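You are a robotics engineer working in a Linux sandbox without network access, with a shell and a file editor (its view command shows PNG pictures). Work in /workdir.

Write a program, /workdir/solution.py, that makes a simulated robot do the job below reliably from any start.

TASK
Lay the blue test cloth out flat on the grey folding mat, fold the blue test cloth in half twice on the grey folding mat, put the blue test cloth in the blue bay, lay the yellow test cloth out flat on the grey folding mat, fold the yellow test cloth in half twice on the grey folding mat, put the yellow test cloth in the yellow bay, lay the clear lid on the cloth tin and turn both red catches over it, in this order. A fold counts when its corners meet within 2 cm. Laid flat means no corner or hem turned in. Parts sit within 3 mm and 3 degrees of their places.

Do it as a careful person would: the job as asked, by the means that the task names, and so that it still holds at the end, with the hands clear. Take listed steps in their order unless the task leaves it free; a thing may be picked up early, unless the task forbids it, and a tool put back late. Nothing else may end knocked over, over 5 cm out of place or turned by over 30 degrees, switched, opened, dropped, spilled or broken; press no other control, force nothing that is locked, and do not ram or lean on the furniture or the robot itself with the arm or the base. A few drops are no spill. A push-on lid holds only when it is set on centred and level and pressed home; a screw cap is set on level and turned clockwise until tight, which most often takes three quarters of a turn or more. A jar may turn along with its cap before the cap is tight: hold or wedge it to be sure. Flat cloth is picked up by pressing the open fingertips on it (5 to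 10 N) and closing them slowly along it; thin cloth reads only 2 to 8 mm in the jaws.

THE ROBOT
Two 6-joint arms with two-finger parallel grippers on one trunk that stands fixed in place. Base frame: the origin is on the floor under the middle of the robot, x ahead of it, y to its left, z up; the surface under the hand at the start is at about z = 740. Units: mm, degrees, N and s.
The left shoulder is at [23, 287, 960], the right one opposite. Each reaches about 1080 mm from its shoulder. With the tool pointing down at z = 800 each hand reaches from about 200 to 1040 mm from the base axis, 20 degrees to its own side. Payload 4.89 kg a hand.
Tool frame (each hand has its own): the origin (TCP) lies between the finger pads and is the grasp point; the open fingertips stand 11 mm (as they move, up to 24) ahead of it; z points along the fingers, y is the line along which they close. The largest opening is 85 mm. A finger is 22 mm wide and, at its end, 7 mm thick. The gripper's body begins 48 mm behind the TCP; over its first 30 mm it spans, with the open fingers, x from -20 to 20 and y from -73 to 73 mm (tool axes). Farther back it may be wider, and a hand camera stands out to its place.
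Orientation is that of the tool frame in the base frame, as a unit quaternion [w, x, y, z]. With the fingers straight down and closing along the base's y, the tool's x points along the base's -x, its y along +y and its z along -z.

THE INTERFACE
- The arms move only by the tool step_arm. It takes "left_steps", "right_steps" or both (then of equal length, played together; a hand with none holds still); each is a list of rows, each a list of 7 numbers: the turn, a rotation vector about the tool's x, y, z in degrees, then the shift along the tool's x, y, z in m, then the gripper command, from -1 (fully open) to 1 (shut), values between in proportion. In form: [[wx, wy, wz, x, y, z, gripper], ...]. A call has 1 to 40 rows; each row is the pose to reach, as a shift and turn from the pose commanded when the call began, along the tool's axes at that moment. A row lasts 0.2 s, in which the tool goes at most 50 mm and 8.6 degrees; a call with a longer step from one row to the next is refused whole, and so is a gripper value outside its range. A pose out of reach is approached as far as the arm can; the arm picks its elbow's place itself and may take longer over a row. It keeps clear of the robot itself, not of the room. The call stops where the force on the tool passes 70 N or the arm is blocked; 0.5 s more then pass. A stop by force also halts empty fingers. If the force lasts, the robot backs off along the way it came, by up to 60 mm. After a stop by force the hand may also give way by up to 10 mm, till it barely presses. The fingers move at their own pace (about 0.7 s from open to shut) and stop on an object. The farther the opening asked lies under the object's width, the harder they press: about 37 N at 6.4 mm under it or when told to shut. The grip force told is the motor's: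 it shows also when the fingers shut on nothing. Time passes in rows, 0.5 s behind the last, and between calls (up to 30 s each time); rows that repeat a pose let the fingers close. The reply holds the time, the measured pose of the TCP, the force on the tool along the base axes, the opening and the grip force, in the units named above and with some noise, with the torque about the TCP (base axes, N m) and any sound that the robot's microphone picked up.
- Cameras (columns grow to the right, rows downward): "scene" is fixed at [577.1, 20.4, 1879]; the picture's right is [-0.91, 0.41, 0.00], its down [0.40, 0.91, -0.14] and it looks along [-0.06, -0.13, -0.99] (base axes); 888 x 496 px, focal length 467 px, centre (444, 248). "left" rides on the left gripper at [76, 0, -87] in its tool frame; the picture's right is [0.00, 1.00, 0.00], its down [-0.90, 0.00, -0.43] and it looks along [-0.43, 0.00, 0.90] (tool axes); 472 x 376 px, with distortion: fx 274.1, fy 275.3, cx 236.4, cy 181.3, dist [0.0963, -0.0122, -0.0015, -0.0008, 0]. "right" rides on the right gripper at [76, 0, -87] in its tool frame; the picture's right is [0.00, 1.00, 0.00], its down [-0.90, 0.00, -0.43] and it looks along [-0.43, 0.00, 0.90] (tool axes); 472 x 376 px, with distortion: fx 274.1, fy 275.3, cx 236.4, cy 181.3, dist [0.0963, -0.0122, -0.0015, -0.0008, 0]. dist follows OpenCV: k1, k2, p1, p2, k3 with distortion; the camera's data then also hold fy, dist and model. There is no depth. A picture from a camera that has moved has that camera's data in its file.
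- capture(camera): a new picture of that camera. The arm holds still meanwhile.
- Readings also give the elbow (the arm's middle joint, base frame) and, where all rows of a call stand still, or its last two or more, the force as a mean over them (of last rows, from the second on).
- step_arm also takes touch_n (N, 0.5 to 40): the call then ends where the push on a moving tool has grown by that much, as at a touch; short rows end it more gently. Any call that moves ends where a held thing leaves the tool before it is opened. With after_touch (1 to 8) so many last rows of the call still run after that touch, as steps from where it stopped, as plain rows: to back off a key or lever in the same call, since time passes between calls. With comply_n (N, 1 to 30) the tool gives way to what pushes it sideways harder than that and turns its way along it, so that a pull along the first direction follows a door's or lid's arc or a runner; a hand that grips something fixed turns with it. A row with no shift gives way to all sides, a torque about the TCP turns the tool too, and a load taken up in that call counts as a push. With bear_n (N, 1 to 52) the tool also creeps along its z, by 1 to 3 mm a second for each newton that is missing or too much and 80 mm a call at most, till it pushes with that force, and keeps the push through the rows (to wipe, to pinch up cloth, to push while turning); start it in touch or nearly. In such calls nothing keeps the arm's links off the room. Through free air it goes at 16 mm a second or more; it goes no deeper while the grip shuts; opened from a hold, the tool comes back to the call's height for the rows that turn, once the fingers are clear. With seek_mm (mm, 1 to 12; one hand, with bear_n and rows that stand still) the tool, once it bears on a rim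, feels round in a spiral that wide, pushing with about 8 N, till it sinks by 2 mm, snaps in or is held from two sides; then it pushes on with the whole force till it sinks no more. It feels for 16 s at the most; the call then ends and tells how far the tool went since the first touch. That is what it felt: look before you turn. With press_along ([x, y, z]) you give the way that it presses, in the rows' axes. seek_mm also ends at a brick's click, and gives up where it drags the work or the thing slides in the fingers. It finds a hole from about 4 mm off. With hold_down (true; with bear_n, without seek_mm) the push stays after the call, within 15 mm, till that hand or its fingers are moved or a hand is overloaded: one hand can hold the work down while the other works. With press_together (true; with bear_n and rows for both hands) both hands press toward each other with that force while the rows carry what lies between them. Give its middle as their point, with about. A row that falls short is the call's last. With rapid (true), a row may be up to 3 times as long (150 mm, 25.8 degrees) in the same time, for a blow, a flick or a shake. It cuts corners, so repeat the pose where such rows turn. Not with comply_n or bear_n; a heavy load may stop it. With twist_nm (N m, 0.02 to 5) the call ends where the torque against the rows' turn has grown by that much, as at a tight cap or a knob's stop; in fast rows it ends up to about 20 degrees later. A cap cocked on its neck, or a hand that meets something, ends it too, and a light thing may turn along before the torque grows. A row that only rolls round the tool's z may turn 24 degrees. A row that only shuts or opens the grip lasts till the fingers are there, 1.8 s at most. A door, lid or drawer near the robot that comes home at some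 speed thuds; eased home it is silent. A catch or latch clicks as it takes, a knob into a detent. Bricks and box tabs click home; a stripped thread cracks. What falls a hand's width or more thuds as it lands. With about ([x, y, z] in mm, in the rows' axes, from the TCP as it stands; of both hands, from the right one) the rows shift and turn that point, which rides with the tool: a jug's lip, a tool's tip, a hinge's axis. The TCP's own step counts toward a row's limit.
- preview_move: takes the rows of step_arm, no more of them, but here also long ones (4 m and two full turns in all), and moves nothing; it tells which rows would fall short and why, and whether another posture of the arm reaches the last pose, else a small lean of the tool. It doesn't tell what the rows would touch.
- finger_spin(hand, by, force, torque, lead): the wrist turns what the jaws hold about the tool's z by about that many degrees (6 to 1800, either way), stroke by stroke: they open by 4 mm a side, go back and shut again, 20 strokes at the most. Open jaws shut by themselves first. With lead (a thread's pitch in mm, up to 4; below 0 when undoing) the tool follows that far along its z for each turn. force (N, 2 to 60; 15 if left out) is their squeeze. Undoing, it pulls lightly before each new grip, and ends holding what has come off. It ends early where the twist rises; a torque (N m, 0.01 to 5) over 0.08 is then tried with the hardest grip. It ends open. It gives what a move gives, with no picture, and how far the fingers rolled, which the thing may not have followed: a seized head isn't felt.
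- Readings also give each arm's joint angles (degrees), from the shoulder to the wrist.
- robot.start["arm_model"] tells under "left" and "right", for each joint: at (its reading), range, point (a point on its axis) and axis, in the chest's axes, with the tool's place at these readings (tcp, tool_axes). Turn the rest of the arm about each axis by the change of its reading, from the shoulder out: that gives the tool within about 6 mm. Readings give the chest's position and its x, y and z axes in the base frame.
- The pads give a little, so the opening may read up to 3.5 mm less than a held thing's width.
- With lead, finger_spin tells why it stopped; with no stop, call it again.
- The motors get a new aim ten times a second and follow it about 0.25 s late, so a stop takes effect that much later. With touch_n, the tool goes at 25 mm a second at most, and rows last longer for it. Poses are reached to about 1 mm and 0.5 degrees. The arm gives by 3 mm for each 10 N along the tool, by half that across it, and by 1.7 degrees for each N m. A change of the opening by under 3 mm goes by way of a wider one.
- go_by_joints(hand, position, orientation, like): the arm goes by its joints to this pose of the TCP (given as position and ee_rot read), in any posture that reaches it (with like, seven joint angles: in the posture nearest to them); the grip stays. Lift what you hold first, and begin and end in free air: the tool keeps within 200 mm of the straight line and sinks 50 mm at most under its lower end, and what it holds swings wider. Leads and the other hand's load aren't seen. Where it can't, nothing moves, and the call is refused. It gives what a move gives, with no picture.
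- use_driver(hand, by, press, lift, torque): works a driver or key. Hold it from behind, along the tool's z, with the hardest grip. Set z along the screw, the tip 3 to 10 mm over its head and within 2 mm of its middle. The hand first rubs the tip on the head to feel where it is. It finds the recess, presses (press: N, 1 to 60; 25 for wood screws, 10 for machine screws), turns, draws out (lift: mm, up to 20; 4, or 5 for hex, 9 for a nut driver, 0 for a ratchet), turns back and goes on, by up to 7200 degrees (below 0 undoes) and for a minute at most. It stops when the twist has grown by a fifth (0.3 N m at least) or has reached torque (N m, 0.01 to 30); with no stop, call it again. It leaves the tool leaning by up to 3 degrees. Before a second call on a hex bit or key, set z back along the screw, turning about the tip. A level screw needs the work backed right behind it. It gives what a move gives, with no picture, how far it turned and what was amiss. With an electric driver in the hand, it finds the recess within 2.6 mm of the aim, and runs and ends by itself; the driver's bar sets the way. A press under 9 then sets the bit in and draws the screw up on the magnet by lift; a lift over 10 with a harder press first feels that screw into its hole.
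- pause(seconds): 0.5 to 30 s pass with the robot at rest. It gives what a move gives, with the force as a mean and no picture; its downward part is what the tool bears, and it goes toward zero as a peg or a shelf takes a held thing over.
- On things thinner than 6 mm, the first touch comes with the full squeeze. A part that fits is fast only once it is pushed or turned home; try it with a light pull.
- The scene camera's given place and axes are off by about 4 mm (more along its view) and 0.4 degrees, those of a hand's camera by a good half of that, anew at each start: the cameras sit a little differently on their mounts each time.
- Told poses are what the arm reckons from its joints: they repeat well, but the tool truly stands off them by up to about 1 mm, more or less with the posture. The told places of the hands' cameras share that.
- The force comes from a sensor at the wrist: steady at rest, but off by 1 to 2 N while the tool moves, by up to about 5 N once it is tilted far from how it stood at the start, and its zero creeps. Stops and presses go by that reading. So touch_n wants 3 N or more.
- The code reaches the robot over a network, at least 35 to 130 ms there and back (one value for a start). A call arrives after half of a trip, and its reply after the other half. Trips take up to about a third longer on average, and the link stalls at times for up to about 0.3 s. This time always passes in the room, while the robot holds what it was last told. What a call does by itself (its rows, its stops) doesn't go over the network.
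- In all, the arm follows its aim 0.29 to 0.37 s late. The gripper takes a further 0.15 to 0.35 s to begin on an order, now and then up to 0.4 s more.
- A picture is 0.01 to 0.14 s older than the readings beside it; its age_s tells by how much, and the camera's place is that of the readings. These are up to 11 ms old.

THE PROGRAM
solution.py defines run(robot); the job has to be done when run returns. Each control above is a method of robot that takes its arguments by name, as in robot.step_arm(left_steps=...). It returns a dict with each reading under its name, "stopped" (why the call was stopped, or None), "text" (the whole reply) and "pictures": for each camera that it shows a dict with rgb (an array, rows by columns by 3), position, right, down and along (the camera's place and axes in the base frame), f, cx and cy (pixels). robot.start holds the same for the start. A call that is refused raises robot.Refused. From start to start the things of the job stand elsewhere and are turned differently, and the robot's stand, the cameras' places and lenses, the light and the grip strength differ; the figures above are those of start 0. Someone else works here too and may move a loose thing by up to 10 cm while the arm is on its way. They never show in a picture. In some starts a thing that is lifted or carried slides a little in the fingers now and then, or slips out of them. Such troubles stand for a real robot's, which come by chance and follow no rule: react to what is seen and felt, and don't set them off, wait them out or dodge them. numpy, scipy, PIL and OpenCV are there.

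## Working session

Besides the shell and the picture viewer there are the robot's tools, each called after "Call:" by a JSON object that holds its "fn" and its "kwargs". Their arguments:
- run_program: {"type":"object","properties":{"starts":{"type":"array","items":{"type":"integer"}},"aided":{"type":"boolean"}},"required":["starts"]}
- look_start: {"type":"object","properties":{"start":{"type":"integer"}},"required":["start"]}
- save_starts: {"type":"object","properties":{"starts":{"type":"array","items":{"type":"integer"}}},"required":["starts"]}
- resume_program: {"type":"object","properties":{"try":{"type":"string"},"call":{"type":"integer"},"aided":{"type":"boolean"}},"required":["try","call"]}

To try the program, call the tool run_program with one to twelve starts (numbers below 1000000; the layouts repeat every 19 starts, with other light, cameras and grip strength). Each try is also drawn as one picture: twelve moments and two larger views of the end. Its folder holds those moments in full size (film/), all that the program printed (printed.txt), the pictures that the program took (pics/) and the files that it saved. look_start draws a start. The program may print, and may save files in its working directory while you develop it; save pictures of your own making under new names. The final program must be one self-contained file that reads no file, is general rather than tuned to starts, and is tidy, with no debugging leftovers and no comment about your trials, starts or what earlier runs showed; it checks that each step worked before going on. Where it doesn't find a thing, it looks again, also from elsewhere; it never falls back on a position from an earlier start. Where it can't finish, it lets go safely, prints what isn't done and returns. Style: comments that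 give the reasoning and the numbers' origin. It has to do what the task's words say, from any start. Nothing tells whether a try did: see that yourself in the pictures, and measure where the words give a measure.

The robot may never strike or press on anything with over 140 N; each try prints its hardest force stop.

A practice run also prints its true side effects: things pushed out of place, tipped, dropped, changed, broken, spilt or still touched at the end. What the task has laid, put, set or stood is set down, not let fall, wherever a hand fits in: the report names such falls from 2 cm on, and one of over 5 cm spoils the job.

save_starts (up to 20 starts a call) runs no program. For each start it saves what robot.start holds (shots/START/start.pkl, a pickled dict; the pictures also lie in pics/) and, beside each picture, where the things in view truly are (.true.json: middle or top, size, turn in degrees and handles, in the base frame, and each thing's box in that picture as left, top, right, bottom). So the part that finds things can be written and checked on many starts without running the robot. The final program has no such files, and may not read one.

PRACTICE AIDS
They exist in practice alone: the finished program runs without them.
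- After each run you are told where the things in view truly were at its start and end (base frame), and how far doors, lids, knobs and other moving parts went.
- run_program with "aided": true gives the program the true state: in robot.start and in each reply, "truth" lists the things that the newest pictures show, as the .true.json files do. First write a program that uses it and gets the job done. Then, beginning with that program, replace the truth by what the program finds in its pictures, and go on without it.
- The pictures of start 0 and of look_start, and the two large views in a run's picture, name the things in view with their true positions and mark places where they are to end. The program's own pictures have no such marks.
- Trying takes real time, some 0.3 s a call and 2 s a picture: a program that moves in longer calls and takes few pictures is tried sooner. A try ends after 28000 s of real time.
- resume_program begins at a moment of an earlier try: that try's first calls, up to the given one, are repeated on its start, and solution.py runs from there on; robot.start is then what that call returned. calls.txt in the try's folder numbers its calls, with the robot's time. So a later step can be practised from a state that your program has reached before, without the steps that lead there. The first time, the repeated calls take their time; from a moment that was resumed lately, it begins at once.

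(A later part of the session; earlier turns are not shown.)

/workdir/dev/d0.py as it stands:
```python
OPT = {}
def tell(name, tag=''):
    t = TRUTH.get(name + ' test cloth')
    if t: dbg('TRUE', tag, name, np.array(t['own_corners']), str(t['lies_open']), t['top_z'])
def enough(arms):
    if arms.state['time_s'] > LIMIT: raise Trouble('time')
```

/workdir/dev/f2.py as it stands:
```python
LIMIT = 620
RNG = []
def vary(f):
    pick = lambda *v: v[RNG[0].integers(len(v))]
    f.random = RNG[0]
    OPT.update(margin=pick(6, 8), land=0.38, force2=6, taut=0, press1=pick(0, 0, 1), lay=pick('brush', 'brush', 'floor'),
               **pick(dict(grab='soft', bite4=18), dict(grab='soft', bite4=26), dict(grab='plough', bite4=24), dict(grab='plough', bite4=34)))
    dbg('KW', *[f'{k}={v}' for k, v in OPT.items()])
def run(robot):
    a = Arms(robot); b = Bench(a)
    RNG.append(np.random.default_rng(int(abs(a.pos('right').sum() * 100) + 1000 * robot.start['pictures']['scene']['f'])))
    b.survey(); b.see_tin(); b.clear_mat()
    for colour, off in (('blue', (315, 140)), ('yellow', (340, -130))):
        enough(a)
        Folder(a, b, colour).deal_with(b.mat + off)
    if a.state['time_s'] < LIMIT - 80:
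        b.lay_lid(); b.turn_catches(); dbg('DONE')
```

Call:
{"fn": "run_program", "kwargs": {"starts": [95,96,97,98,99,100,101,102,103,104,105,106], "aided": true}}

```text
start 95: the program ran to its end; ended at 804 s after 364 calls; force stops 0; side effects: none; picture: runs/054_start95/film.png
truly, at the start (base frame, mm): blue test cloth middle [859.0, 57.0, 754.0], its own corners [[763.0, 61.0, 741.0], [733.0, 14.0, 741.0], [908.0, -65.0, 764.0], [946.0, 132.0, 745.0]], 40% lying open; grey folding mat top [545.0, -82.0, 742.0], turned -90.0 degrees; blue bay top [500.0, -442.0, 744.0], turned -90.0 degrees; yellow test cloth middle [867.0, -191.0, 761.0], its own corners [[837.0, -119.0, 756.0], [829.0, -225.0, 741.0], [920.0, -296.0, 741.0], [948.0, -167.0, 741.0]], 27% lying open; yellow bay top [680.0, -442.0, 744.0], turned -90.0 degrees; clear tin lid middle [659.0, 292.0, 757.0], turned 89.0 degrees; cloth tin middle [590.0, -442.0, 765.0], turned -90.0 degrees; back turn catch middle [782.0, -438.0, 800.0], turned to 0.0 degrees (shut 0.0, open 90.0); front turn catch middle [398.0, -438.0, 800.0], turned to -0.0 degrees (shut 0.0, open 90.0)
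truly, at the end (base frame, mm): blue test cloth middle [624.0, -199.0, 750.0], its own corners [[688.0, -129.0, 744.0], [688.0, -138.0, 743.0], [675.0, -153.0, 743.0], [679.0, -134.0, 756.0]], 25% lying open; grey folding mat top [545.0, -82.0, 742.0], turned -90.0 degrees; blue bay top [500.0, -442.0, 744.0], turned -90.0 degrees; yellow test cloth middle [868.0, -188.0, 758.0], its own corners [[825.0, -111.0, 741.0], [827.0, -222.0, 741.0], [920.0, -296.0, 741.0], [960.0, -168.0, 741.0]], 29% lying open; yellow bay top [680.0, -442.0, 744.0], turned -90.0 degrees; clear tin lid middle [659.0, 292.0, 757.0], turned 89.0 degrees; back turn catch middle [782.0, -438.0, 800.0], turned to 0.0 degrees (shut 0.0, open 90.0); cloth tin middle [590.0, -442.0, 765.0], turned -90.0 degrees
truly, parts that move: back turn catch turns from 0 (shut) to 90 (open) degrees: 0 at the start, 0 to 0 on the way, 0 at the end; front turn catch turns from 0 (shut) to 90 (open) degrees: -0 at the start, -0 to -0 on the way, -0 at the end
EXC ~~^^^^^^^^^^^
  File "solution.py", line 1310, in enough
    if arms.state['time_s'] > LIMIT: raise Trouble('time')
                                     ^^^^^^^^^^^^^^^^^^^^^
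<run_path>.Trouble: time

start 96: the program ran to its end; ended at 544 s after 260 calls; force stops 0; side effects: none; picture: runs/054_start96/film.png
truly, at the start (base frame, mm): blue test cloth middle [909.0, 57.0, 754.0], its own corners [[813.0, 61.0, 741.0], [783.0, 14.0, 741.0], [958.0, -65.0, 764.0], [996.0, 132.0, 745.0]], 40% lying open; grey folding mat top [595.0, -82.0, 742.0], turned -90.0 degrees; blue bay top [550.0, -442.0, 744.0], turned -90.0 degrees; yellow test cloth middle [966.0, -205.0, 757.0], its own corners [[936.0, -159.0, 740.0], [907.0, -245.0, 762.0], [1050.0, -291.0, 741.0], [1028.0, -160.0, 741.0]], 27% lying open; yellow bay top [730.0, -442.0, 744.0], turned -90.0 degrees; clear tin lid middle [609.0, 211.0, 759.0], turned -13.0 degrees; front turn catch middle [448.0, -438.0, 800.0], turned to -0.0 degrees (shut 0.0, open 90.0); cloth tin middle [640.0, -442.0, 765.0], turned -90.0 degrees
truly, at the end (base frame, mm): blue test cloth middle [552.0, -446.0, 748.0], its own corners [[623.0, -385.0, 754.0], [601.0, -414.0, 748.0], [609.0, -380.0, 745.0], [616.0, -384.0, 753.0]], 26% lying open; grey folding mat top [595.0, -82.0, 742.0], turned -90.0 degrees; blue bay top [549.0, -442.0, 744.0], turned -90.0 degrees; yellow test cloth middle [726.0, -436.0, 747.0], its own corners [[674.0, -375.0, 745.0], [660.0, -369.0, 745.0], [661.0, -366.0, 745.0], [667.0, -372.0, 747.0]], 27% lying open; yellow bay top [729.0, -442.0, 744.0], turned -90.0 degrees; clear tin lid middle [601.0, 281.0, 757.0], turned -90.0 degrees; cloth tin middle [639.0, -442.0, 765.0], turned -90.0 degrees; back turn catch middle [831.0, -437.0, 800.0], turned to 0.0 degrees (shut 0.0, open 90.0); front turn catch middle [447.0, -437.0,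 800.0], turned to 0.0 degrees (shut 0.0, open 90.0)
truly, parts that move: front turn catch turns from 0 (shut) to 90 (open) degrees: -0 at the start, -0 to -0 on the way, 0 at the end; back turn catch turns from 0 (shut) to 90 (open) degrees: 0 at the start, 0 to 0 on the way, 0 at the end

start 97: the program ran to its end; ended at 664 s after 277 calls; force stops 0; side effects: none; picture: runs/054_start97/film.png
truly, at the start (base frame, mm): blue test cloth middle [853.0, -5.0, 757.0], its own corners [[763.0, 23.0, 741.0], [775.0, -55.0, 741.0], [885.0, -102.0, 741.0], [982.0, 28.0, 745.0]], 34% lying open; grey folding mat top [495.0, -132.0, 742.0], turned -90.0 degrees; blue bay top [450.0, -492.0, 744.0], turned -90.0 degrees; yellow test cloth middle [783.0, -250.0, 758.0], its own corners [[771.0, -199.0, 740.0], [716.0, -281.0, 741.0], [828.0, -365.0, 741.0], [863.0, -224.0, 741.0]], 28% lying open; yellow bay top [630.0, -492.0, 744.0], turned -90.0 degrees; clear tin lid middle [539.0, 127.0, 759.0], turned 171.0 degrees; back turn catch middle [732.0, -488.0, 800.0], turned to 0.0 degrees (shut 0.0, open 90.0); cloth tin middle [540.0, -492.0, 765.0], turned -90.0 degrees; front turn catch middle [348.0, -488.0, 800.0], turned to -0.0 degrees (shut 0.0, open 90.0)
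truly, at the end (base frame, mm): blue test cloth middle [491.0, -502.0, 767.0], its own corners [[535.0, -451.0, 745.0], [516.0, -445.0, 769.0], [593.0, -518.0, 755.0], [522.0, -514.0, 747.0]], 24% lying open; grey folding mat top [495.0, -132.0, 742.0], turned -90.0 degrees; blue bay top [449.0, -492.0, 744.0], turned -90.0 degrees; yellow test cloth middle [783.0, -250.0, 758.0], its own corners [[771.0, -199.0, 740.0], [716.0, -281.0, 741.0], [828.0, -365.0, 741.0], [863.0, -224.0, 741.0]], 28% lying open; yellow bay top [629.0, -492.0, 744.0], turned -90.0 degrees; clear tin lid middle [500.0, 233.0, 757.0], turned 90.0 degrees; cloth tin middle [539.0, -492.0, 765.0], turned -90.0 degrees; front turn catch middle [347.0, -488.0, 800.0], turned to 0.0 degrees (shut 0.0, open 90.0); back turn catch middle [731.0, -488.0, 800.0], turned to 0.0 degrees (shut 0.0, open 90.0)
truly, parts that move: back turn catch turns from 0 (shut) to 90 (open) degrees: 0 at the start, 0 to 0 on the way, 0 at the end; front turn catch turns from 0 (shut) to 90 (open) degrees: -0 at the start, -0 to -0 on the way, 0 at the end
EXC     ~~~~~~^^^
  File "solution.py", line 1310, in enough
    if arms.state['time_s'] > LIMIT: raise Trouble('time')
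                                     ^^^^^^^^^^^^^^^^^^^^^
<run_path>.Trouble: time

start 98: the program ran to its end; ended at 771 s after 357 calls; force stops 0; side effects: none; picture: runs/054_start98/film.png
truly, at the start (base frame, mm): blue test cloth middle [908.0, 16.0, 755.0], its own corners [[817.0, 43.0, 741.0], [861.0, -47.0, 741.0], [941.0, -73.0, 741.0], [1033.0, 86.0, 747.0]], 34% lying open; grey folding mat top [595.0, -132.0, 742.0], turned -90.0 degrees; blue bay top [550.0, -492.0, 744.0], turned -90.0 degrees; yellow test cloth middle [892.0, -235.0, 755.0], its own corners [[882.0, -181.0, 740.0], [814.0, -237.0, 752.0], [911.0, -353.0, 741.0], [977.0, -240.0, 741.0]], 28% lying open; yellow bay top [730.0, -492.0, 744.0], turned -90.0 degrees; clear tin lid middle [714.0, 235.0, 757.0], turned -88.0 degrees; front turn catch middle [448.0, -488.0, 800.0], turned to -0.0 degrees (shut 0.0, open 90.0); cloth tin middle [640.0, -492.0, 765.0], turned -90.0 degrees; back turn catch middle [832.0, -488.0, 800.0], turned to 0.0 degrees (shut 0.0, open 90.0)
truly, at the end (base frame, mm): blue test cloth middle [569.0, -508.0, 766.0], its own corners [[622.0, -473.0, 745.0], [584.0, -457.0, 747.0], [552.0, -507.0, 745.0], [635.0, -581.0, 789.0]], 23% lying open; grey folding mat top [595.0, -132.0, 742.0], turned -90.0 degrees; blue bay top [549.0, -492.0, 744.0], turned -90.0 degrees; yellow test cloth middle [585.0, -96.0, 744.0], its own corners [[721.0, -36.0, 758.0], [718.0, -43.0, 743.0], [451.0, -32.0, 743.0], [452.0, -31.0, 750.0]], 51% lying open; yellow bay top [729.0, -492.0, 744.0], turned -90.0 degrees; clear tin lid middle [714.0, 235.0, 757.0], turned -88.0 degrees
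truly, parts that move: front turn catch turns from 0 (shut) to 90 (open) degrees: -0 at the start, -0 to -0 on the way, 0 at the end; back turn catch turns from 0 (shut) to 90 (open) degrees: 0 at the start, 0 to 0 on the way, 0 at the end
EXC ~~^^^^^^^^^^^
  File "solution.py", line 1310, in enough
    if arms.state['time_s'] > LIMIT: raise Trouble('time')
                                     ^^^^^^^^^^^^^^^^^^^^^
<run_path>.Trouble: time

start 99: the program ran to its end; ended at 665 s after 310 calls; force stops 0; side effects: none; picture: runs/054_start99/film.png
truly, at the start (base frame, mm): blue test cloth middle [859.0, 57.0, 754.0], its own corners [[763.0, 61.0, 741.0], [733.0, 14.0, 741.0], [908.0, -65.0, 764.0], [946.0, 132.0, 745.0]], 40% lying open; grey folding mat top [545.0, -82.0, 742.0], turned -90.0 degrees; blue bay top [500.0, -442.0, 744.0], turned -90.0 degrees; yellow test cloth middle [808.0, -184.0, 759.0], its own corners [[796.0, -154.0, 741.0], [749.0, -231.0, 741.0], [862.0, -292.0, 741.0], [882.0, -133.0, 741.0]], 27% lying open; yellow bay top [680.0, -442.0, 744.0], turned -90.0 degrees; clear tin lid middle [628.0, 296.0, 757.0], turned 103.0 degrees; front turn catch middle [398.0, -438.0, 800.0], turned to -0.0 degrees (shut 0.0, open 90.0); cloth tin middle [590.0, -442.0, 765.0], turned -90.0 degrees; back turn catch middle [782.0, -438.0, 800.0], turned to 0.0 degrees (shut 0.0, open 90.0)
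truly, at the end (base frame, mm): blue test cloth middle [618.0, -200.0, 755.0], its own corners [[650.0, -161.0, 754.0], [686.0, -148.0, 744.0], [683.0, -139.0, 746.0], [685.0, -136.0, 743.0]], 24% lying open; grey folding mat top [545.0, -82.0, 742.0], turned -90.0 degrees; blue bay top [500.0, -442.0, 744.0], turned -90.0 degrees; yellow test cloth middle [808.0, -183.0, 758.0], its own corners [[795.0, -153.0, 741.0], [749.0, -232.0, 741.0], [862.0, -292.0, 741.0], [882.0, -133.0, 741.0]], 28% lying open; yellow bay top [680.0, -442.0, 744.0], turned -90.0 degrees; clear tin lid middle [628.0, 296.0, 757.0], turned 103.0 degrees; back turn catch middle [782.0, -438.0, 800.0], turned to 0.0 degrees (shut 0.0, open 90.0); cloth tin middle [590.0, -442.0, 765.0], turned -90.0 degrees; front turn catch middle [398.0, -438.0, 800.0], turned to -0.0 degrees (shut 0.0, open 90.0)
truly, parts that move: front turn catch turns from 0 (shut) to 90 (open) degrees: -0 at the start, -0 to -0 on the way, -0 at the end; back turn catch turns from 0 (shut) to 90 (open) degrees: 0 at the start, 0 to 0 on the way, 0 at the end
EXC ~~^^^^^^^^^^^
  File "solution.py", line 1310, in enough
    if arms.state['time_s'] > LIMIT: raise Trouble('time')
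                                     ^^^^^^^^^^^^^^^^^^^^^
<run_path>.Trouble: time

start 100: the program ran to its end; ended at 814 s after 392 calls; force stops 0; side effects: none; picture: runs/054_start100/film.png
truly, at the start (base frame, mm): blue test cloth middle [875.0, 34.0, 754.0], its own corners [[784.0, 32.0, 741.0], [775.0, -30.0, 741.0], [936.0, -93.0, 746.0], [994.0, 109.0, 748.0]], 40% lying open; grey folding mat top [545.0, -82.0, 742.0], turned -90.0 degrees; blue bay top [500.0, -442.0, 744.0], turned -90.0 degrees; yellow test cloth middle [836.0, -211.0, 755.0], its own corners [[810.0, -181.0, 741.0], [755.0, -236.0, 756.0], [874.0, -329.0, 741.0], [922.0, -182.0, 741.0]], 32% lying open; yellow bay top [680.0, -442.0, 744.0], turned -90.0 degrees; clear tin lid middle [616.0, 320.0, 757.0], turned -86.0 degrees; front turn catch middle [398.0, -438.0, 800.0], turned to -0.0 degrees (shut 0.0, open 90.0); cloth tin middle [590.0, -442.0, 765.0], turned -90.0 degrees; back turn catch middle [782.0, -438.0, 800.0], turned to 0.0 degrees (shut 0.0, open 90.0)
truly, at the end (base frame, mm): blue test cloth middle [539.0, -459.0, 761.0], its own corners [[564.0, -372.0, 745.0], [550.0, -451.0, 745.0], [657.0, -496.0, 745.0], [561.0, -374.0, 753.0]], 30% lying open; grey folding mat top [545.0, -82.0, 742.0], turned -90.0 degrees; blue bay top [500.0, -442.0, 744.0], turned -90.0 degrees; yellow test cloth middle [490.0, -201.0, 747.0], its own corners [[424.0, -132.0, 744.0], [424.0, -138.0, 750.0], [440.0, -134.0, 759.0], [455.0, -152.0, 744.0]], 27% lying open; yellow bay top [680.0, -442.0, 744.0], turned -90.0 degrees; clear tin lid middle [616.0, 320.0, 757.0], turned -86.0 degrees
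truly, parts that move: front turn catch turns from 0 (shut) to 90 (open) degrees: -0 at the start, -0 to -0 on the way, 0 at the end; back turn catch turns from 0 (shut) to 90 (open) degrees: 0 at the start, 0 to 0 on the way, 0 at the end
EXC ~~^^^^^^^^^^^
  File "solution.py", line 1310, in enough
    if arms.state['time_s'] > LIMIT: raise Trouble('time')
                                     ^^^^^^^^^^^^^^^^^^^^^
<run_path>.Trouble: time

start 101: the program ran to its end; ended at 662 s after 299 calls; force stops 0; side effects: none; picture: runs/054_start101/film.png
truly, at the start (base frame, mm): blue test cloth middle [909.0, 57.0, 754.0], its own corners [[813.0, 61.0, 741.0], [783.0, 14.0, 741.0], [958.0, -65.0, 764.0], [996.0, 132.0, 745.0]], 40% lying open; grey folding mat top [595.0, -82.0, 742.0], turned -90.0 degrees; blue bay top [550.0, -442.0, 744.0], turned -90.0 degrees; yellow test cloth middle [979.0, -189.0, 755.0], its own corners [[943.0, -117.0, 746.0], [900.0, -213.0, 747.0], [989.0, -329.0, 741.0], [1083.0, -160.0, 741.0]], 33% lying open; yellow bay top [730.0, -442.0, 744.0], turned -90.0 degrees; clear tin lid middle [573.0, 174.0, 759.0], turned -19.0 degrees; front turn catch middle [448.0, -438.0, 800.0], turned to -0.0 degrees (shut 0.0, open 90.0); cloth tin middle [640.0, -442.0, 765.0], turned -90.0 degrees; back turn catch middle [832.0, -438.0, 800.0], turned to 0.0 degrees (shut 0.0, open 90.0)
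truly, at the end (base frame, mm): blue test cloth middle [557.0, -449.0, 748.0], its own corners [[617.0, -386.0, 745.0], [626.0, -391.0, 745.0], [626.0, -384.0, 745.0], [619.0, -401.0, 761.0]], 26% lying open; grey folding mat top [595.0, -82.0, 742.0], turned -90.0 degrees; blue bay top [549.0, -442.0, 744.0], turned -90.0 degrees; yellow test cloth middle [727.0, -443.0, 751.0], its own corners [[665.0, -381.0, 745.0], [677.0, -409.0, 749.0], [650.0, -381.0, 747.0], [674.0, -389.0, 744.0]], 25% lying open; yellow bay top [729.0, -442.0, 744.0], turned -90.0 degrees; clear tin lid middle [601.0, 280.0, 757.0], turned -90.0 degrees; cloth tin middle [639.0, -442.0, 765.0], turned -90.0 degrees; back turn catch middle [831.0, -438.0, 800.0], turned to 0.0 degrees (shut 0.0, open 90.0); front turn catch middle [447.0, -438.0, 800.0], turned to 0.0 degrees (shut 0.0, open 90.0)
truly, parts that move: front turn catch turns from 0 (shut) to 90 (open) degrees: -0 at the start, -0 to -0 on the way, 0 at the end; back turn catch turns from 0 (shut) to 90 (open) degrees: 0 at the start, 0 to 0 on the way, 0 at the end

start 102: the program ran to its end; ended at 560 s after 245 calls; force stops 0; side effects: none; picture: runs/054_start102/film.png
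truly, at the start (base frame, mm): blue test cloth middle [849.0, 50.0, 756.0], its own corners [[763.0, 72.0, 741.0], [780.0, 2.0, 741.0], [875.0, -48.0, 741.0], [972.0, 54.0, 747.0]], 31% lying open; grey folding mat top [495.0, -82.0, 742.0], turned -90.0 degrees; blue bay top [450.0, -442.0, 744.0], turned -90.0 degrees; yellow test cloth middle [864.0, -249.0, 758.0], its own corners [[855.0, -185.0, 740.0], [789.0, -264.0, 754.0], [903.0, -365.0, 741.0], [942.0, -220.0, 741.0]], 30% lying open; yellow bay top [630.0, -442.0, 744.0], turned -90.0 degrees; clear tin lid middle [509.0, 184.0, 759.0], turned -165.0 degrees; front turn catch middle [348.0, -438.0, 800.0], turned to -0.0 degrees (shut 0.0, open 90.0); cloth tin middle [540.0, -442.0, 765.0], turned -90.0 degrees; back turn catch middle [732.0, -438.0, 800.0], turned to 0.0 degrees (shut 0.0, open 90.0)
truly, at the end (base frame, mm): blue test cloth middle [459.0, -437.0, 747.0], its own corners [[518.0, -374.0, 745.0], [520.0, -373.0, 745.0], [523.0, -368.0, 748.0], [515.0, -376.0, 761.0]], 27% lying open; grey folding mat top [495.0, -82.0, 742.0], turned -90.0 degrees; blue bay top [449.0, -442.0, 744.0], turned -90.0 degrees; yellow test cloth middle [629.0, -444.0, 747.0], its own corners [[562.0, -388.0, 745.0], [560.0, -390.0, 753.0], [559.0, -385.0, 753.0], [561.0, -386.0, 751.0]], 27% lying open; yellow bay top [629.0, -442.0, 744.0], turned -90.0 degrees; clear tin lid middle [498.0, 282.0, 757.0], turned -90.0 degrees; cloth tin middle [539.0, -442.0, 765.0], turned -90.0 degrees; back turn catch middle [731.0, -437.0, 800.0], turned to 0.0 degrees (shut 0.0, open 90.0); front turn catch middle [347.0, -438.0, 800.0], turned to 0.0 degrees (shut 0.0, open 90.0)
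truly, parts that move: front turn catch turns from 0 (shut) to 90 (open) degrees: -0 at the start, -0 to -0 on the way, 0 at the end; back turn catch turns from 0 (shut) to 90 (open) degrees: 0 at the start, 0 to 0 on the way, 0 at the end

start 103: the program ran to its end; ended at 635 s after 296 calls; force stops 0; side effects: none; picture: runs/054_start103/film.png
truly, at the start (base frame, mm): blue test cloth middle [822.0, 58.0, 754.0], its own corners [[733.0, 81.0, 741.0], [737.0, 16.0, 741.0], [808.0, -43.0, 741.0], [962.0, 76.0, 746.0]], 37% lying open; grey folding mat top [445.0, -82.0, 742.0], turned -90.0 degrees; blue bay top [400.0, -442.0, 744.0], turned -90.0 degrees; yellow test cloth middle [778.0, -223.0, 755.0], its own corners [[753.0, -172.0, 741.0], [705.0, -252.0, 755.0], [823.0, -334.0, 741.0], [899.0, -208.0, 741.0]], 33% lying open; yellow bay top [580.0, -442.0, 744.0], turned -90.0 degrees; clear tin lid middle [424.0, 197.0, 759.0], turned 175.0 degrees; cloth tin middle [490.0, -442.0, 765.0], turned -90.0 degrees; back turn catch middle [682.0, -438.0, 800.0], turned to 0.0 degrees (shut 0.0, open 90.0); front turn catch middle [298.0, -438.0, 800.0], turned to -0.0 degrees (shut 0.0, open 90.0)
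truly, at the end (base frame, mm): blue test cloth middle [461.0, -71.0, 743.0], its own corners [[321.0, -200.0, 743.0], [592.0, -211.0, 753.0], [603.0, 61.0, 743.0], [358.0, 41.0, 745.0]], 100% lying open; grey folding mat top [445.0, -82.0, 742.0], turned -90.0 degrees; blue bay top [400.0, -442.0, 744.0], turned -90.0 degrees; yellow test cloth middle [778.0, -223.0, 755.0], its own corners [[753.0, -172.0, 741.0], [705.0, -252.0, 755.0], [823.0, -334.0, 741.0], [899.0, -208.0, 741.0]], 33% lying open; yellow bay top [580.0, -442.0, 744.0], turned -90.0 degrees; clear tin lid middle [453.0, 283.0, 757.0], turned 90.0 degrees
truly, parts that move: back turn catch turns from 0 (shut) to 90 (open) degrees: 0 at the start, 0 to 0 on the way, 0 at the end; front turn catch turns from 0 (shut) to 90 (open) degrees: -0 at the start, -0 to -0 on the way, -0 at the end
EXC ~~^^^^^^^^^^^
  File "solution.py", line 1310, in enough
    if arms.state['time_s'] > LIMIT: raise Trouble('time')
                                     ^^^^^^^^^^^^^^^^^^^^^
<run_path>.Trouble: time

start 104: the program ran to its end; ended at 634 s after 305 calls; force stops 0; side effects: none; picture: runs/054_start104/film.png
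truly, at the start (base frame, mm): blue test cloth middle [772.0, -14.0, 756.0], its own corners [[679.0, 9.0, 741.0], [704.0, -57.0, 741.0], [792.0, -111.0, 741.0], [906.0, 26.0, 747.0]], 38% lying open; grey folding mat top [445.0, -132.0, 742.0], turned -90.0 degrees; blue bay top [400.0, -492.0, 744.0], turned -90.0 degrees; yellow test cloth middle [795.0, -276.0, 756.0], its own corners [[775.0, -221.0, 741.0], [724.0, -292.0, 762.0], [822.0, -392.0, 743.0], [876.0, -258.0, 741.0]], 30% lying open; yellow bay top [580.0, -492.0, 744.0], turned -90.0 degrees; clear tin lid middle [555.0, 242.0, 757.0], turned -89.0 degrees; front turn catch middle [298.0, -488.0, 800.0], turned to -0.0 degrees (shut 0.0, open 90.0); cloth tin middle [490.0, -492.0, 765.0], turned -90.0 degrees; back turn catch middle [682.0, -488.0, 800.0], turned to 0.0 degrees (shut 0.0, open 90.0)
truly, at the end (base frame, mm): blue test cloth middle [404.0, -493.0, 755.0], its own corners [[460.0, -428.0, 748.0], [454.0, -430.0, 747.0], [441.0, -439.0, 744.0], [471.0, -431.0, 745.0]], 24% lying open; grey folding mat top [445.0, -132.0, 742.0], turned -90.0 degrees; blue bay top [400.0, -492.0, 744.0], turned -90.0 degrees; yellow test cloth middle [431.0, -114.0, 744.0], its own corners [[275.0, 5.0, 746.0], [311.0, -263.0, 743.0], [572.0, -200.0, 743.0], [550.0, 34.0, 750.0]], 97% lying open; yellow bay top [580.0, -492.0, 744.0], turned -90.0 degrees; clear tin lid middle [555.0, 242.0, 757.0], turned -89.0 degrees
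truly, parts that move: front turn catch turns from 0 (shut) to 90 (open) degrees: -0 at the start, -0 to -0 on the way, -0 at the end; back turn catch turns from 0 (shut) to 90 (open) degrees: 0 at the start, 0 to 0 on the way, 0 at the end
EXC ~~^^^^^^^^^^^
  File "solution.py", line 1310, in enough
    if arms.state['time_s'] > LIMIT: raise Trouble('time')
                                     ^^^^^^^^^^^^^^^^^^^^^
<run_path>.Trouble: time

start 105: the program ran to its end; ended at 635 s after 308 calls; force stops 0; side effects: none; picture: runs/054_start105/film.png
truly, at the start (base frame, mm): blue test cloth middle [809.0, 7.0, 754.0], its own corners [[713.0, 11.0, 741.0], [683.0, -36.0, 741.0], [858.0, -115.0, 764.0], [896.0, 82.0, 745.0]], 40% lying open; grey folding mat top [495.0, -132.0, 742.0], turned -90.0 degrees; blue bay top [450.0, -492.0, 744.0], turned -90.0 degrees; yellow test cloth middle [851.0, -303.0, 755.0], its own corners [[837.0, -253.0, 740.0], [784.0, -328.0, 752.0], [892.0, -421.0, 741.0], [931.0, -278.0, 741.0]], 28% lying open; yellow bay top [630.0, -492.0, 744.0], turned -90.0 degrees; clear tin lid middle [507.0, 126.0, 759.0], turned -166.0 degrees; front turn catch middle [348.0, -488.0, 800.0], turned to -0.0 degrees (shut 0.0, open 90.0); cloth tin middle [540.0, -492.0, 765.0], turned -90.0 degrees; back turn catch middle [732.0, -488.0, 800.0], turned to 0.0 degrees (shut 0.0, open 90.0)
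truly, at the end (base frame, mm): blue test cloth middle [487.0, -506.0, 763.0], its own corners [[523.0, -437.0, 745.0], [532.0, -529.0, 759.0], [590.0, -467.0, 745.0], [523.0, -443.0, 747.0]], 33% lying open; grey folding mat top [495.0, -132.0, 742.0], turned -90.0 degrees; blue bay top [446.0, -492.0, 744.0], turned -90.0 degrees; yellow test cloth middle [585.0, -85.0, 746.0], its own corners [[635.0, 96.0, 743.0], [466.0, -56.0, 743.0], [584.0, -205.0, 750.0], [476.0, -106.0, 744.0]], 48% lying open; yellow bay top [626.0, -492.0, 744.0], turned -90.0 degrees; clear tin lid middle [498.0, 232.0, 757.0], turned -90.0 degrees
truly, parts that move: front turn catch turns from 0 (shut) to 90 (open) degrees: -0 at the start, -0 to -0 on the way, 0 at the end; back turn catch turns from 0 (shut) to 90 (open) degrees: 0 at the start, 0 to 0 on the way, 0 at the end
EXC ~~^^^^^^^^^^^
  File "solution.py", line 1310, in enough
    if arms.state['time_s'] > LIMIT: raise Trouble('time')
                                     ^^^^^^^^^^^^^^^^^^^^^
<run_path>.Trouble: time

start 106: the program ran to its end; ended at 639 s after 295 calls; force stops 0; side effects: none; picture: runs/054_start106/film.png
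truly, at the start (base frame, mm): blue test cloth middle [909.0, 57.0, 754.0], its own corners [[813.0, 61.0, 741.0], [783.0, 14.0, 741.0], [958.0, -65.0, 764.0], [996.0, 132.0, 745.0]], 40% lying open; grey folding mat top [595.0, -82.0, 742.0], turned -90.0 degrees; blue bay top [550.0, -442.0, 744.0], turned -90.0 degrees; yellow test cloth middle [959.0, -198.0, 755.0], its own corners [[952.0, -151.0, 741.0], [881.0, -191.0, 759.0], [962.0, -324.0, 741.0], [1038.0, -199.0, 741.0]], 27% lying open; yellow bay top [730.0, -442.0, 744.0], turned -90.0 degrees; clear tin lid middle [708.0, 286.0, 757.0], turned 98.0 degrees; front turn catch middle [448.0, -438.0, 800.0], turned to -0.0 degrees (shut 0.0, open 90.0); cloth tin middle [640.0, -442.0, 765.0], turned -90.0 degrees; back turn catch middle [832.0, -438.0, 800.0], turned to 0.0 degrees (shut 0.0, open 90.0)
truly, at the end (base frame, mm): blue test cloth middle [556.0, -445.0, 751.0], its own corners [[601.0, -388.0, 745.0], [595.0, -386.0, 745.0], [623.0, -385.0, 749.0], [616.0, -384.0, 745.0]], 25% lying open; grey folding mat top [595.0, -82.0, 742.0], turned -90.0 degrees; blue bay top [550.0, -442.0, 744.0], turned -90.0 degrees; yellow test cloth middle [596.0, -78.0, 753.0], its own corners [[604.0, -20.0, 755.0], [580.0, -268.0, 747.0], [572.0, -43.0, 743.0], [613.0, 93.0, 747.0]], 53% lying open; yellow bay top [730.0, -442.0, 744.0], turned -90.0 degrees; clear tin lid middle [708.0, 286.0, 757.0], turned 98.0 degrees
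truly, parts that move: front turn catch turns from 0 (shut) to 90 (open) degrees: -0 at the start, -0 to -0 on the way, 0 at the end; back turn catch turns from 0 (shut) to 90 (open) degrees: 0 at the start, 0 to 0 on the way, 0 at the end
EXC ~~^^^^^^^^^^^
  File "solution.py", line 1310, in enough
    if arms.state['time_s'] > LIMIT: raise Trouble('time')
                                     ^^^^^^^^^^^^^^^^^^^^^
<run_path>.Trouble: time
```

```bash
cd /workdir/dev; python3 an.py 054 margin grab bite4 lay
```

```text
95b 51 B>71 B>99 ~100 | z10 F1 6:16/2:9 b8 #w51 F2 110:110 REDO
95b B>75 h>94 ~100 | z9 F1 5:5/11:11 b8 !F2 261:261 REDO
95b B>!44 B>46 B>!46 B>44 B>!44 B>44 B>43 B>44 B>76 h>84 q>95 ~100 | z10 F1 1:1/4:11 F2 274:274 F2 274:274 b8 w71 F2 27:27 REDO<run_path>.Trouble: time t=804
96b 56 B>98 ~99 q>98 ~96 q>97 ~100 | z11 F1 7:15/25:25 F2 275:275 b8 w45 F2 21:24 #bay 35:36 8 soft 18 brush
96y 52 h>82 h>95 ~100 | z1 F1 2:2/7:7 F2 277:277 b6 w38 F2 17:17 bay 16:16 6 soft 18 brush t=544
97b 32 B>!32 B>49 B>48 h>56 h>54 B>47 B>53 B>81 B>95 ~96 q>93 ~98 | z21 F1 7:7/8:10 P b7 w62 F2 21:22 REDO
97b B>83 q>94 ~98 q>95 ~99 | z23 F1 25:25/19:25 P b6 w24 F2 25:36 bay 106:107 6 plough 24 brush<run_path>.Trouble: time t=664
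98b 40 B>46 B>52 B>97 ~96 q>98 ~100 | z10 F1 6:6/9:9 P F2 276:276 P F2 276:276 P b12 w52 F2 46:46 bay 134:141 8 plough 24 floor
98y 36 B>63 B>83 B>84 q>85 q>98 | z12 F1 4:8/9:18 F2 270:270 F2 270:270 F2 270:270 REDO<run_path>.Trouble: time t=771
99b 58 B>98 | z15 F1 3:13/5:12 F2 269:269 b10 w39 F2 13:16 REDO
99b B>86 q>92 ~100 | z6 F1 4:4/1:7 b12 !F2 232:232 REDO
99b B>52 h>93 ~96 q>96 ~98 | z15 F1 5:15/4:8 b8 w48 F2 25:30 REDO
99b B>#95 ~99 | z2 F1 4:4/6:6 b11 #w54 F2 43:44 REDO<run_path>.Trouble: time t=665
100b 48 B>59 B>98 ~98 | z13 F1 4:30/4:10 b8 w54 F2 23:25 bay 155:155 8 soft 26 brush
100y 52 B>96 ~95 q>93 ~100 | z12 F1 17:19/8:8 P F2 274:274 P F2 274:274 P F2 274:274 REDO
100y B>73 h>99 | z12 F1 1:8/12:16 P F2 272:272 P F2 272:272 P b8 (slip)w30 F2 37:37 REDO<run_path>.Trouble: time t=814
101b 48 B>84 q>98 | z24 F1 4:5/14:26 P b10 w30 F2 14:24 bay 18:24 8 plough 24 brush
101y 75 h>96 ~100 | z1 F1 3:4/3:4 b6 w32 F2 16:16 REDO
101y B>45 B>90 ~98 | z5 F1 28:28/15:15 REDO
101y B>62 h>92 ~97 q>94 ~98 | z12 F1 29:29/4:4 b7 w38 F2 26:26 bay 39:39 6 soft 26 floor t=662
102b 45 B>76 B>97 (slip)!
102b ~92 q>96 ~99 | z13 F1 4:5/8:14 P b11 w33 F2 20:20 bay 11:16 8 plough 24 brush
102y 49 B>49 B>92 ~98 q>97 ~100 | z9 F1 4:4/9:12 P b9 w50 F2 18:19 bay 5:9 8 soft 26 brush t=560
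103b 60 B>!57 B>64 B>94 ~95 q>#95 ~96 q>97 ~100 | z12 F1 2:9/2:2 P F2 272:272 P F2 272:272 P F2 272:272 REDO!
103b h>48 h>52 h>93 (slip)~99 q>98 ~100 q>97 ~100 <run_path>.Trouble: time t=635
104b 37 B>77 B>80 B>97 ~97 q>97 ~98 | z4 F1 3:3/3:4 F2 271:271 F2 272:272 F2 271:271 REDO!
104b h>#51 h>49 h>56 h>59 B>97 | z20 F1 16:26/3:5 b9 w51 F2 33:33 (reach)bay 31:31 6 soft 26 floor
104y 46 B>93 ~97 <run_path>.Trouble: time t=634
105b 57 B>82 B>87 ~88 q>96 ~99 | z4 F1 1:1/1:7 b6 w43 F2 12:13 bay 92:93 6 soft 18 brush
105y 42 B>40 38 B>(slip)!34 B>64 B>98 | z27 F1 1:12/5:10 F2 269:269 F2 269:269 F2 269:269 REDO
105y B>48 <run_path>.Trouble: time t=635
106b 47 B>89 ~94 q>94 ~100 | z11 F1 6:14/4:5 P F2 274:274 P F2 274:274 P F2 274:274 REDO
106b B>63 h>95 ~99 | z5 F1 8:10/6:8 P F2 268:268 P b10 w17 F2 17:17 bay 28:28 8 soft 26 floor
106y 53 <run_path>.Trouble: time t=638
```

```bash
cd /workdir/dev; wc -l p1_base.py p2_see.py p3_bench.py p4_cloth.py d0.py f2.py z_log.py; cat p1_base.py
```

```text
  232 p1_base.py
  291 p2_see.py
  240 p3_bench.py
  541 p4_cloth.py
    6 d0.py
   17 f2.py
   46 z_log.py
 1373 total
import cv2
import numpy as np
from scipy import ndimage, optimize
from scipy.spatial.transform import Rotation

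HANDS = ("left", "right")
SIDE = {"left": 1.0, "right": -1.0}          # sign of y on the hand's own side
OTHER = {"left": "right", "right": "left"}
TABLE_Z = 740.0
MAT_Z = 742.0
UP = np.array([0.0, 0.0, 1.0])


class Trouble(Exception):
    """A step did not work."""


def vec(*values):
    return np.array(values, float)


def at(xy, z):
    return vec(xy[0], xy[1], z)


def norm(v):
    return float(np.linalg.norm(v))


def unit(v):
    return np.asarray(v, float) / max(norm(v), 1e-9)


def heading(v):
    return float(np.degrees(np.arctan2(v[1], v[0])))


def way(degrees):
    return vec(np.cos(np.radians(degrees)), np.sin(np.radians(degrees)))


def left_of(v):
    return vec(-v[1], v[0])


def wrap(degrees, period=360.0):
    return (degrees + period / 2) % period - period / 2


def turn(axis, degrees):
    return Rotation.from_rotvec(unit(axis) * degrees, degrees=True).as_matrix()


def down(yaw=0.0, lean=None):
    """Tool axes with the fingers down, closing across the heading `yaw`.

    `lean` is a level vector: the fingertips swing that way by its length in degrees.
    """
    axes = turn(UP, yaw) @ np.diag([-1.0, 1.0, -1.0])
    if lean is not None and norm(lean) > 0:
        axes = turn(vec(lean[1], -lean[0], 0), norm(lean)) @ axes
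    return axes


def attitude(hand, place, axes):
    """The yaw and lean that give these axes. The yaw is taken on the turn that the wrist can make there.

    The last joint swings 175 degrees either way from the arm's own heading; the arm's plane passes
    through its base axis at (60, 420) and 133 mm beside the tool (arm_model).
    """
    lean = unit(axes[:2, 2]) * np.degrees(np.arccos(np.clip(-axes[2, 2], -1, 1)))
    x = down(0, lean).T @ axes[:, 0]
    reach = place[:2] - vec(60, 420 * SIDE[hand])
    middle = heading(reach) + SIDE[hand] * np.degrees(np.arcsin(133 / max(norm(reach), 200)))
    return middle + wrap(heading((x[0], -x[1])) - middle), lean


def tip_length(gap):
    """How far the fingertips stand ahead of the TCP: 24 mm shut and 11 mm open, on a 57 mm link."""
    return 24.8 - 57.15 * (1 - np.sqrt(1 - (gap / 114.3 - 0.1) ** 2))


def tips(place, axes, gap, step=None):
    """The way point that puts the fingertips, not the TCP, at this place."""
    return place - axes[:, 2] * tip_length(gap), axes, gap, step


def eye(place, height, yaw=0.0, lean=-10.0):
    """The way point from which a hand's camera, `height` above a place, has it in the part that no finger hides.

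    The camera rides at (76, 0, -87) on the tool, and that part's middle lies 16 degrees off the tool's axis.
    """
    axes = down(yaw, way(yaw) * lean)
    ray = down(yaw, way(yaw) * (lean + 16))[:, 2]
    return place + ray * height / ray[2] - axes @ vec(76, 0, -87), axes, 85


class Picture:
    """A camera's picture with its geometry."""

    def __init__(self, data, mount=np.zeros(6)):
        """`mount` corrects the told place (mm) and axes (degrees), both along the camera's own axes."""
        self.data = data
        self.rgb = np.ascontiguousarray(data["rgb"])
        told = np.array([data["right"], data["down"], data["along"]], float)
        self.position = np.array(data["position"], float) + mount[:3] @ told
        self.axes = Rotation.from_rotvec(mount[3:], degrees=True).as_matrix() @ told
        self.matrix = np.array([[data["f"], 0, data["cx"]], [0, data.get("fy", data["f"]), data["cy"]], [0, 0, 1]])
        self.dist = np.array(data.get("dist", [0] * 5), float)

    def project(self, points):
        local = (np.asarray(points, float) - self.position) @ self.axes.T
        depth = np.maximum(local[..., 2], 1e-3)
        x, y = np.clip(local[..., 0] / depth, -2, 2), np.clip(local[..., 1] / depth, -2, 2)
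        k1, k2, p1, p2, k3 = self.dist
        r2 = x * x + y * y
        gain = 1 + r2 * (k1 + r2 * (k2 + r2 * k3))
        u = x * gain + 2 * p1 * x * y + p2 * (r2 + 2 * x * x)
        v = y * gain + 2 * p2 * x * y + p1 * (r2 + 2 * y * y)
        return np.stack([u, v], -1) * np.diag(self.matrix)[:2] + self.matrix[:2, 2]

    def on_plane(self, pixels, z):
        """The level places of the points at height z that these pixels show."""
        pixels = np.asarray(pixels, float)
        flat = cv2.undistortPoints(pixels.reshape(-1, 1, 2), self.matrix, self.dist).reshape(-1, 2)
        rays = np.c_[flat, np.ones(len(flat))] @ self.axes
        places = self.position[:2] + rays[:, :2] * ((z - self.position[2]) / rays[:, 2:])
        return places.reshape(pixels.shape)


class Arms:
    """Absolute moves of one or both hands, on top of step_arm's relative rows."""

    def __init__(self, robot):
        self.robot = robot
        self.state = dict(robot.start)
        self.order = {h: 0.0 if self.gap(h) < 10 else min(85.0, round(self.gap(h))) for h in HANDS}
        self.aim = {h: None for h in HANDS}
        self.mount = {camera: np.zeros(6) for camera in (*HANDS, "scene")}

    def note(self, reply):
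        self.state.update(reply)
        return reply

    def pos(self, hand):
        return np.array(self.state[hand + "_position"], float)

    def rot(self, hand):
        w, x, y, z = self.state[hand + "_ee_rot"]
        return Rotation.from_quat([x, y, z, w]).as_matrix()

    def gap(self, hand):
        return self.state[hand + "_finger_gap"]

    def force(self, hand):
        return np.array(self.state[hand + "_ft_force"], float)

    def look(self, camera):
        return Picture(self.note(self.robot.capture(camera=camera))["pictures"][camera], self.mount[camera])

    def origin(self, hand, pressed):
        """The pose that rows count from. A hand that presses stands off its aim, so the aim is used then."""
        return self.aim[hand] if pressed and self.aim[hand] else (self.pos(hand), self.rot(hand))

    def play(self, poses, pressed=False, **options):
        """Run absolute poses (place, axes, gap), one a row; False if the call ended early."""
        for first in range(0, len(next(iter(poses.values()))), 40):
            rows = {}
            for hand, chunk in poses.items():
                place, axes = self.origin(hand, pressed)
                rows[hand + "_steps"] = [
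                    [*Rotation.from_matrix(axes.T @ r).as_rotvec(degrees=True), *(axes.T @ (p - place) / 1000), 1 - g / 42.5]
                    for p, r, g in chunk[first:first + 40]]
            reply = self.note(self.robot.step_arm(**rows, **options))
            ends = {hand: chunk[first:first + 40][-1] for hand, chunk in poses.items()}
            done = not reply["stopped"] and all(norm(self.pos(h) - end[0]) < 10 for h, end in ends.items())
            for hand, end in ends.items():
                self.order[hand], self.aim[hand] = end[2], end[:2] if done else None
            if not done:
                return False
        return True

    def move(self, paths, step=45.0, pressed=False, **options):
        """Take the hands together through way points (place, axes, gap, mm a row); None keeps a value."""
        now = {h: (*self.origin(h, pressed), self.order[h]) for h in paths}
        poses = {h: [] for h in paths}
        for index in range(max(len(path) for path in paths.values())):
            legs, count = {}, 1
            for hand, path in paths.items():
                point = (tuple(path[index]) if index < len(path) else ()) + (None,) * 4
                goal = tuple(old if new is None else new for old, new in zip(now[hand], point))
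                ends = [np.r_[place, np.hstack(attitude(hand, place, axes))] for place, axes, _ in (now[hand], goal)]
                leg = ends[1] - ends[0]
                # A row may hold 50 mm and 8.6 degrees.
                count = max(count, int(np.ceil(norm(leg[:3]) / (point[3] or step))), int(np.ceil((abs(leg[3]) + norm(leg[4:])) / 8.3)))
                legs[hand] = goal, ends
            for hand, (goal, ends) in legs.items():
                poses[hand] += [(row[:3], down(row[3], row[4:]), goal[2]) for row in np.linspace(*ends, count + 1)[1:]]
                now[hand] = goal
        return self.play(poses, pressed, **options)

    def go(self, hand, place=None, axes=None, gap=None, **options):
        return self.move({hand: [(place, axes, gap)]}, **options)

    def view(self, hand, pose, **others):
        """Go to a pose and look. A picture may be 0.14 s older than its pose, so the hand first comes to rest."""
        self.move({hand: [pose, (), ()], **{other: [point] for other, point in others.items()}})
        return self.look(hand)

    def strain(self, hand, path):
        """Degrees by which a path comes too near the stretched elbow or the wrist's end stop; 0 if it is easy."""
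        model = self.robot.start["arm_model"][hand]
        points, axes, known = (np.array(model[key], float) for key in ("point", "axis", "at"))
        joints = np.array(self.state[hand + "_joint angles"], float)
        worst = 0.0
        for place, goal, *_ in path:
            # Newton steps from the last posture follow the same branch as the moving arm.
            for _ in range(25):
                rot, shift, columns = np.eye(3), np.array(self.state["chest position"], float), []
                for point, axis, step in zip(points, axes, Rotation.from_rotvec(axes * (joints - known)[:, None], degrees=True).as_matrix()):
                    columns.append((rot @ point + shift, rot @ axis))
                    rot, shift = rot @ step, shift + rot @ (point - step @ point)
                tcp = rot @ model["tcp"] + shift
                error = np.r_[(place - tcp) / 300, Rotation.from_matrix(goal @ (rot @ np.transpose(model["tool_axes"])).T).as_rotvec()]
                if norm(error) < 0.005:
                    break
                through, about = np.array(columns).transpose(1, 0, 2)
                jacobian = np.c_[np.cross(about, tcp - through) / 300, about].T
                change = jacobian.T @ np.linalg.solve(jacobian @ jacobian.T + 0.002 * np.eye(6), error)
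                joints += np.degrees(change) * min(1.0, 0.6 / norm(change))
            worst = max(worst, 18 - joints[3], abs(joints[6]) - 167, 300 * norm(error) - 2)
        return worst
```

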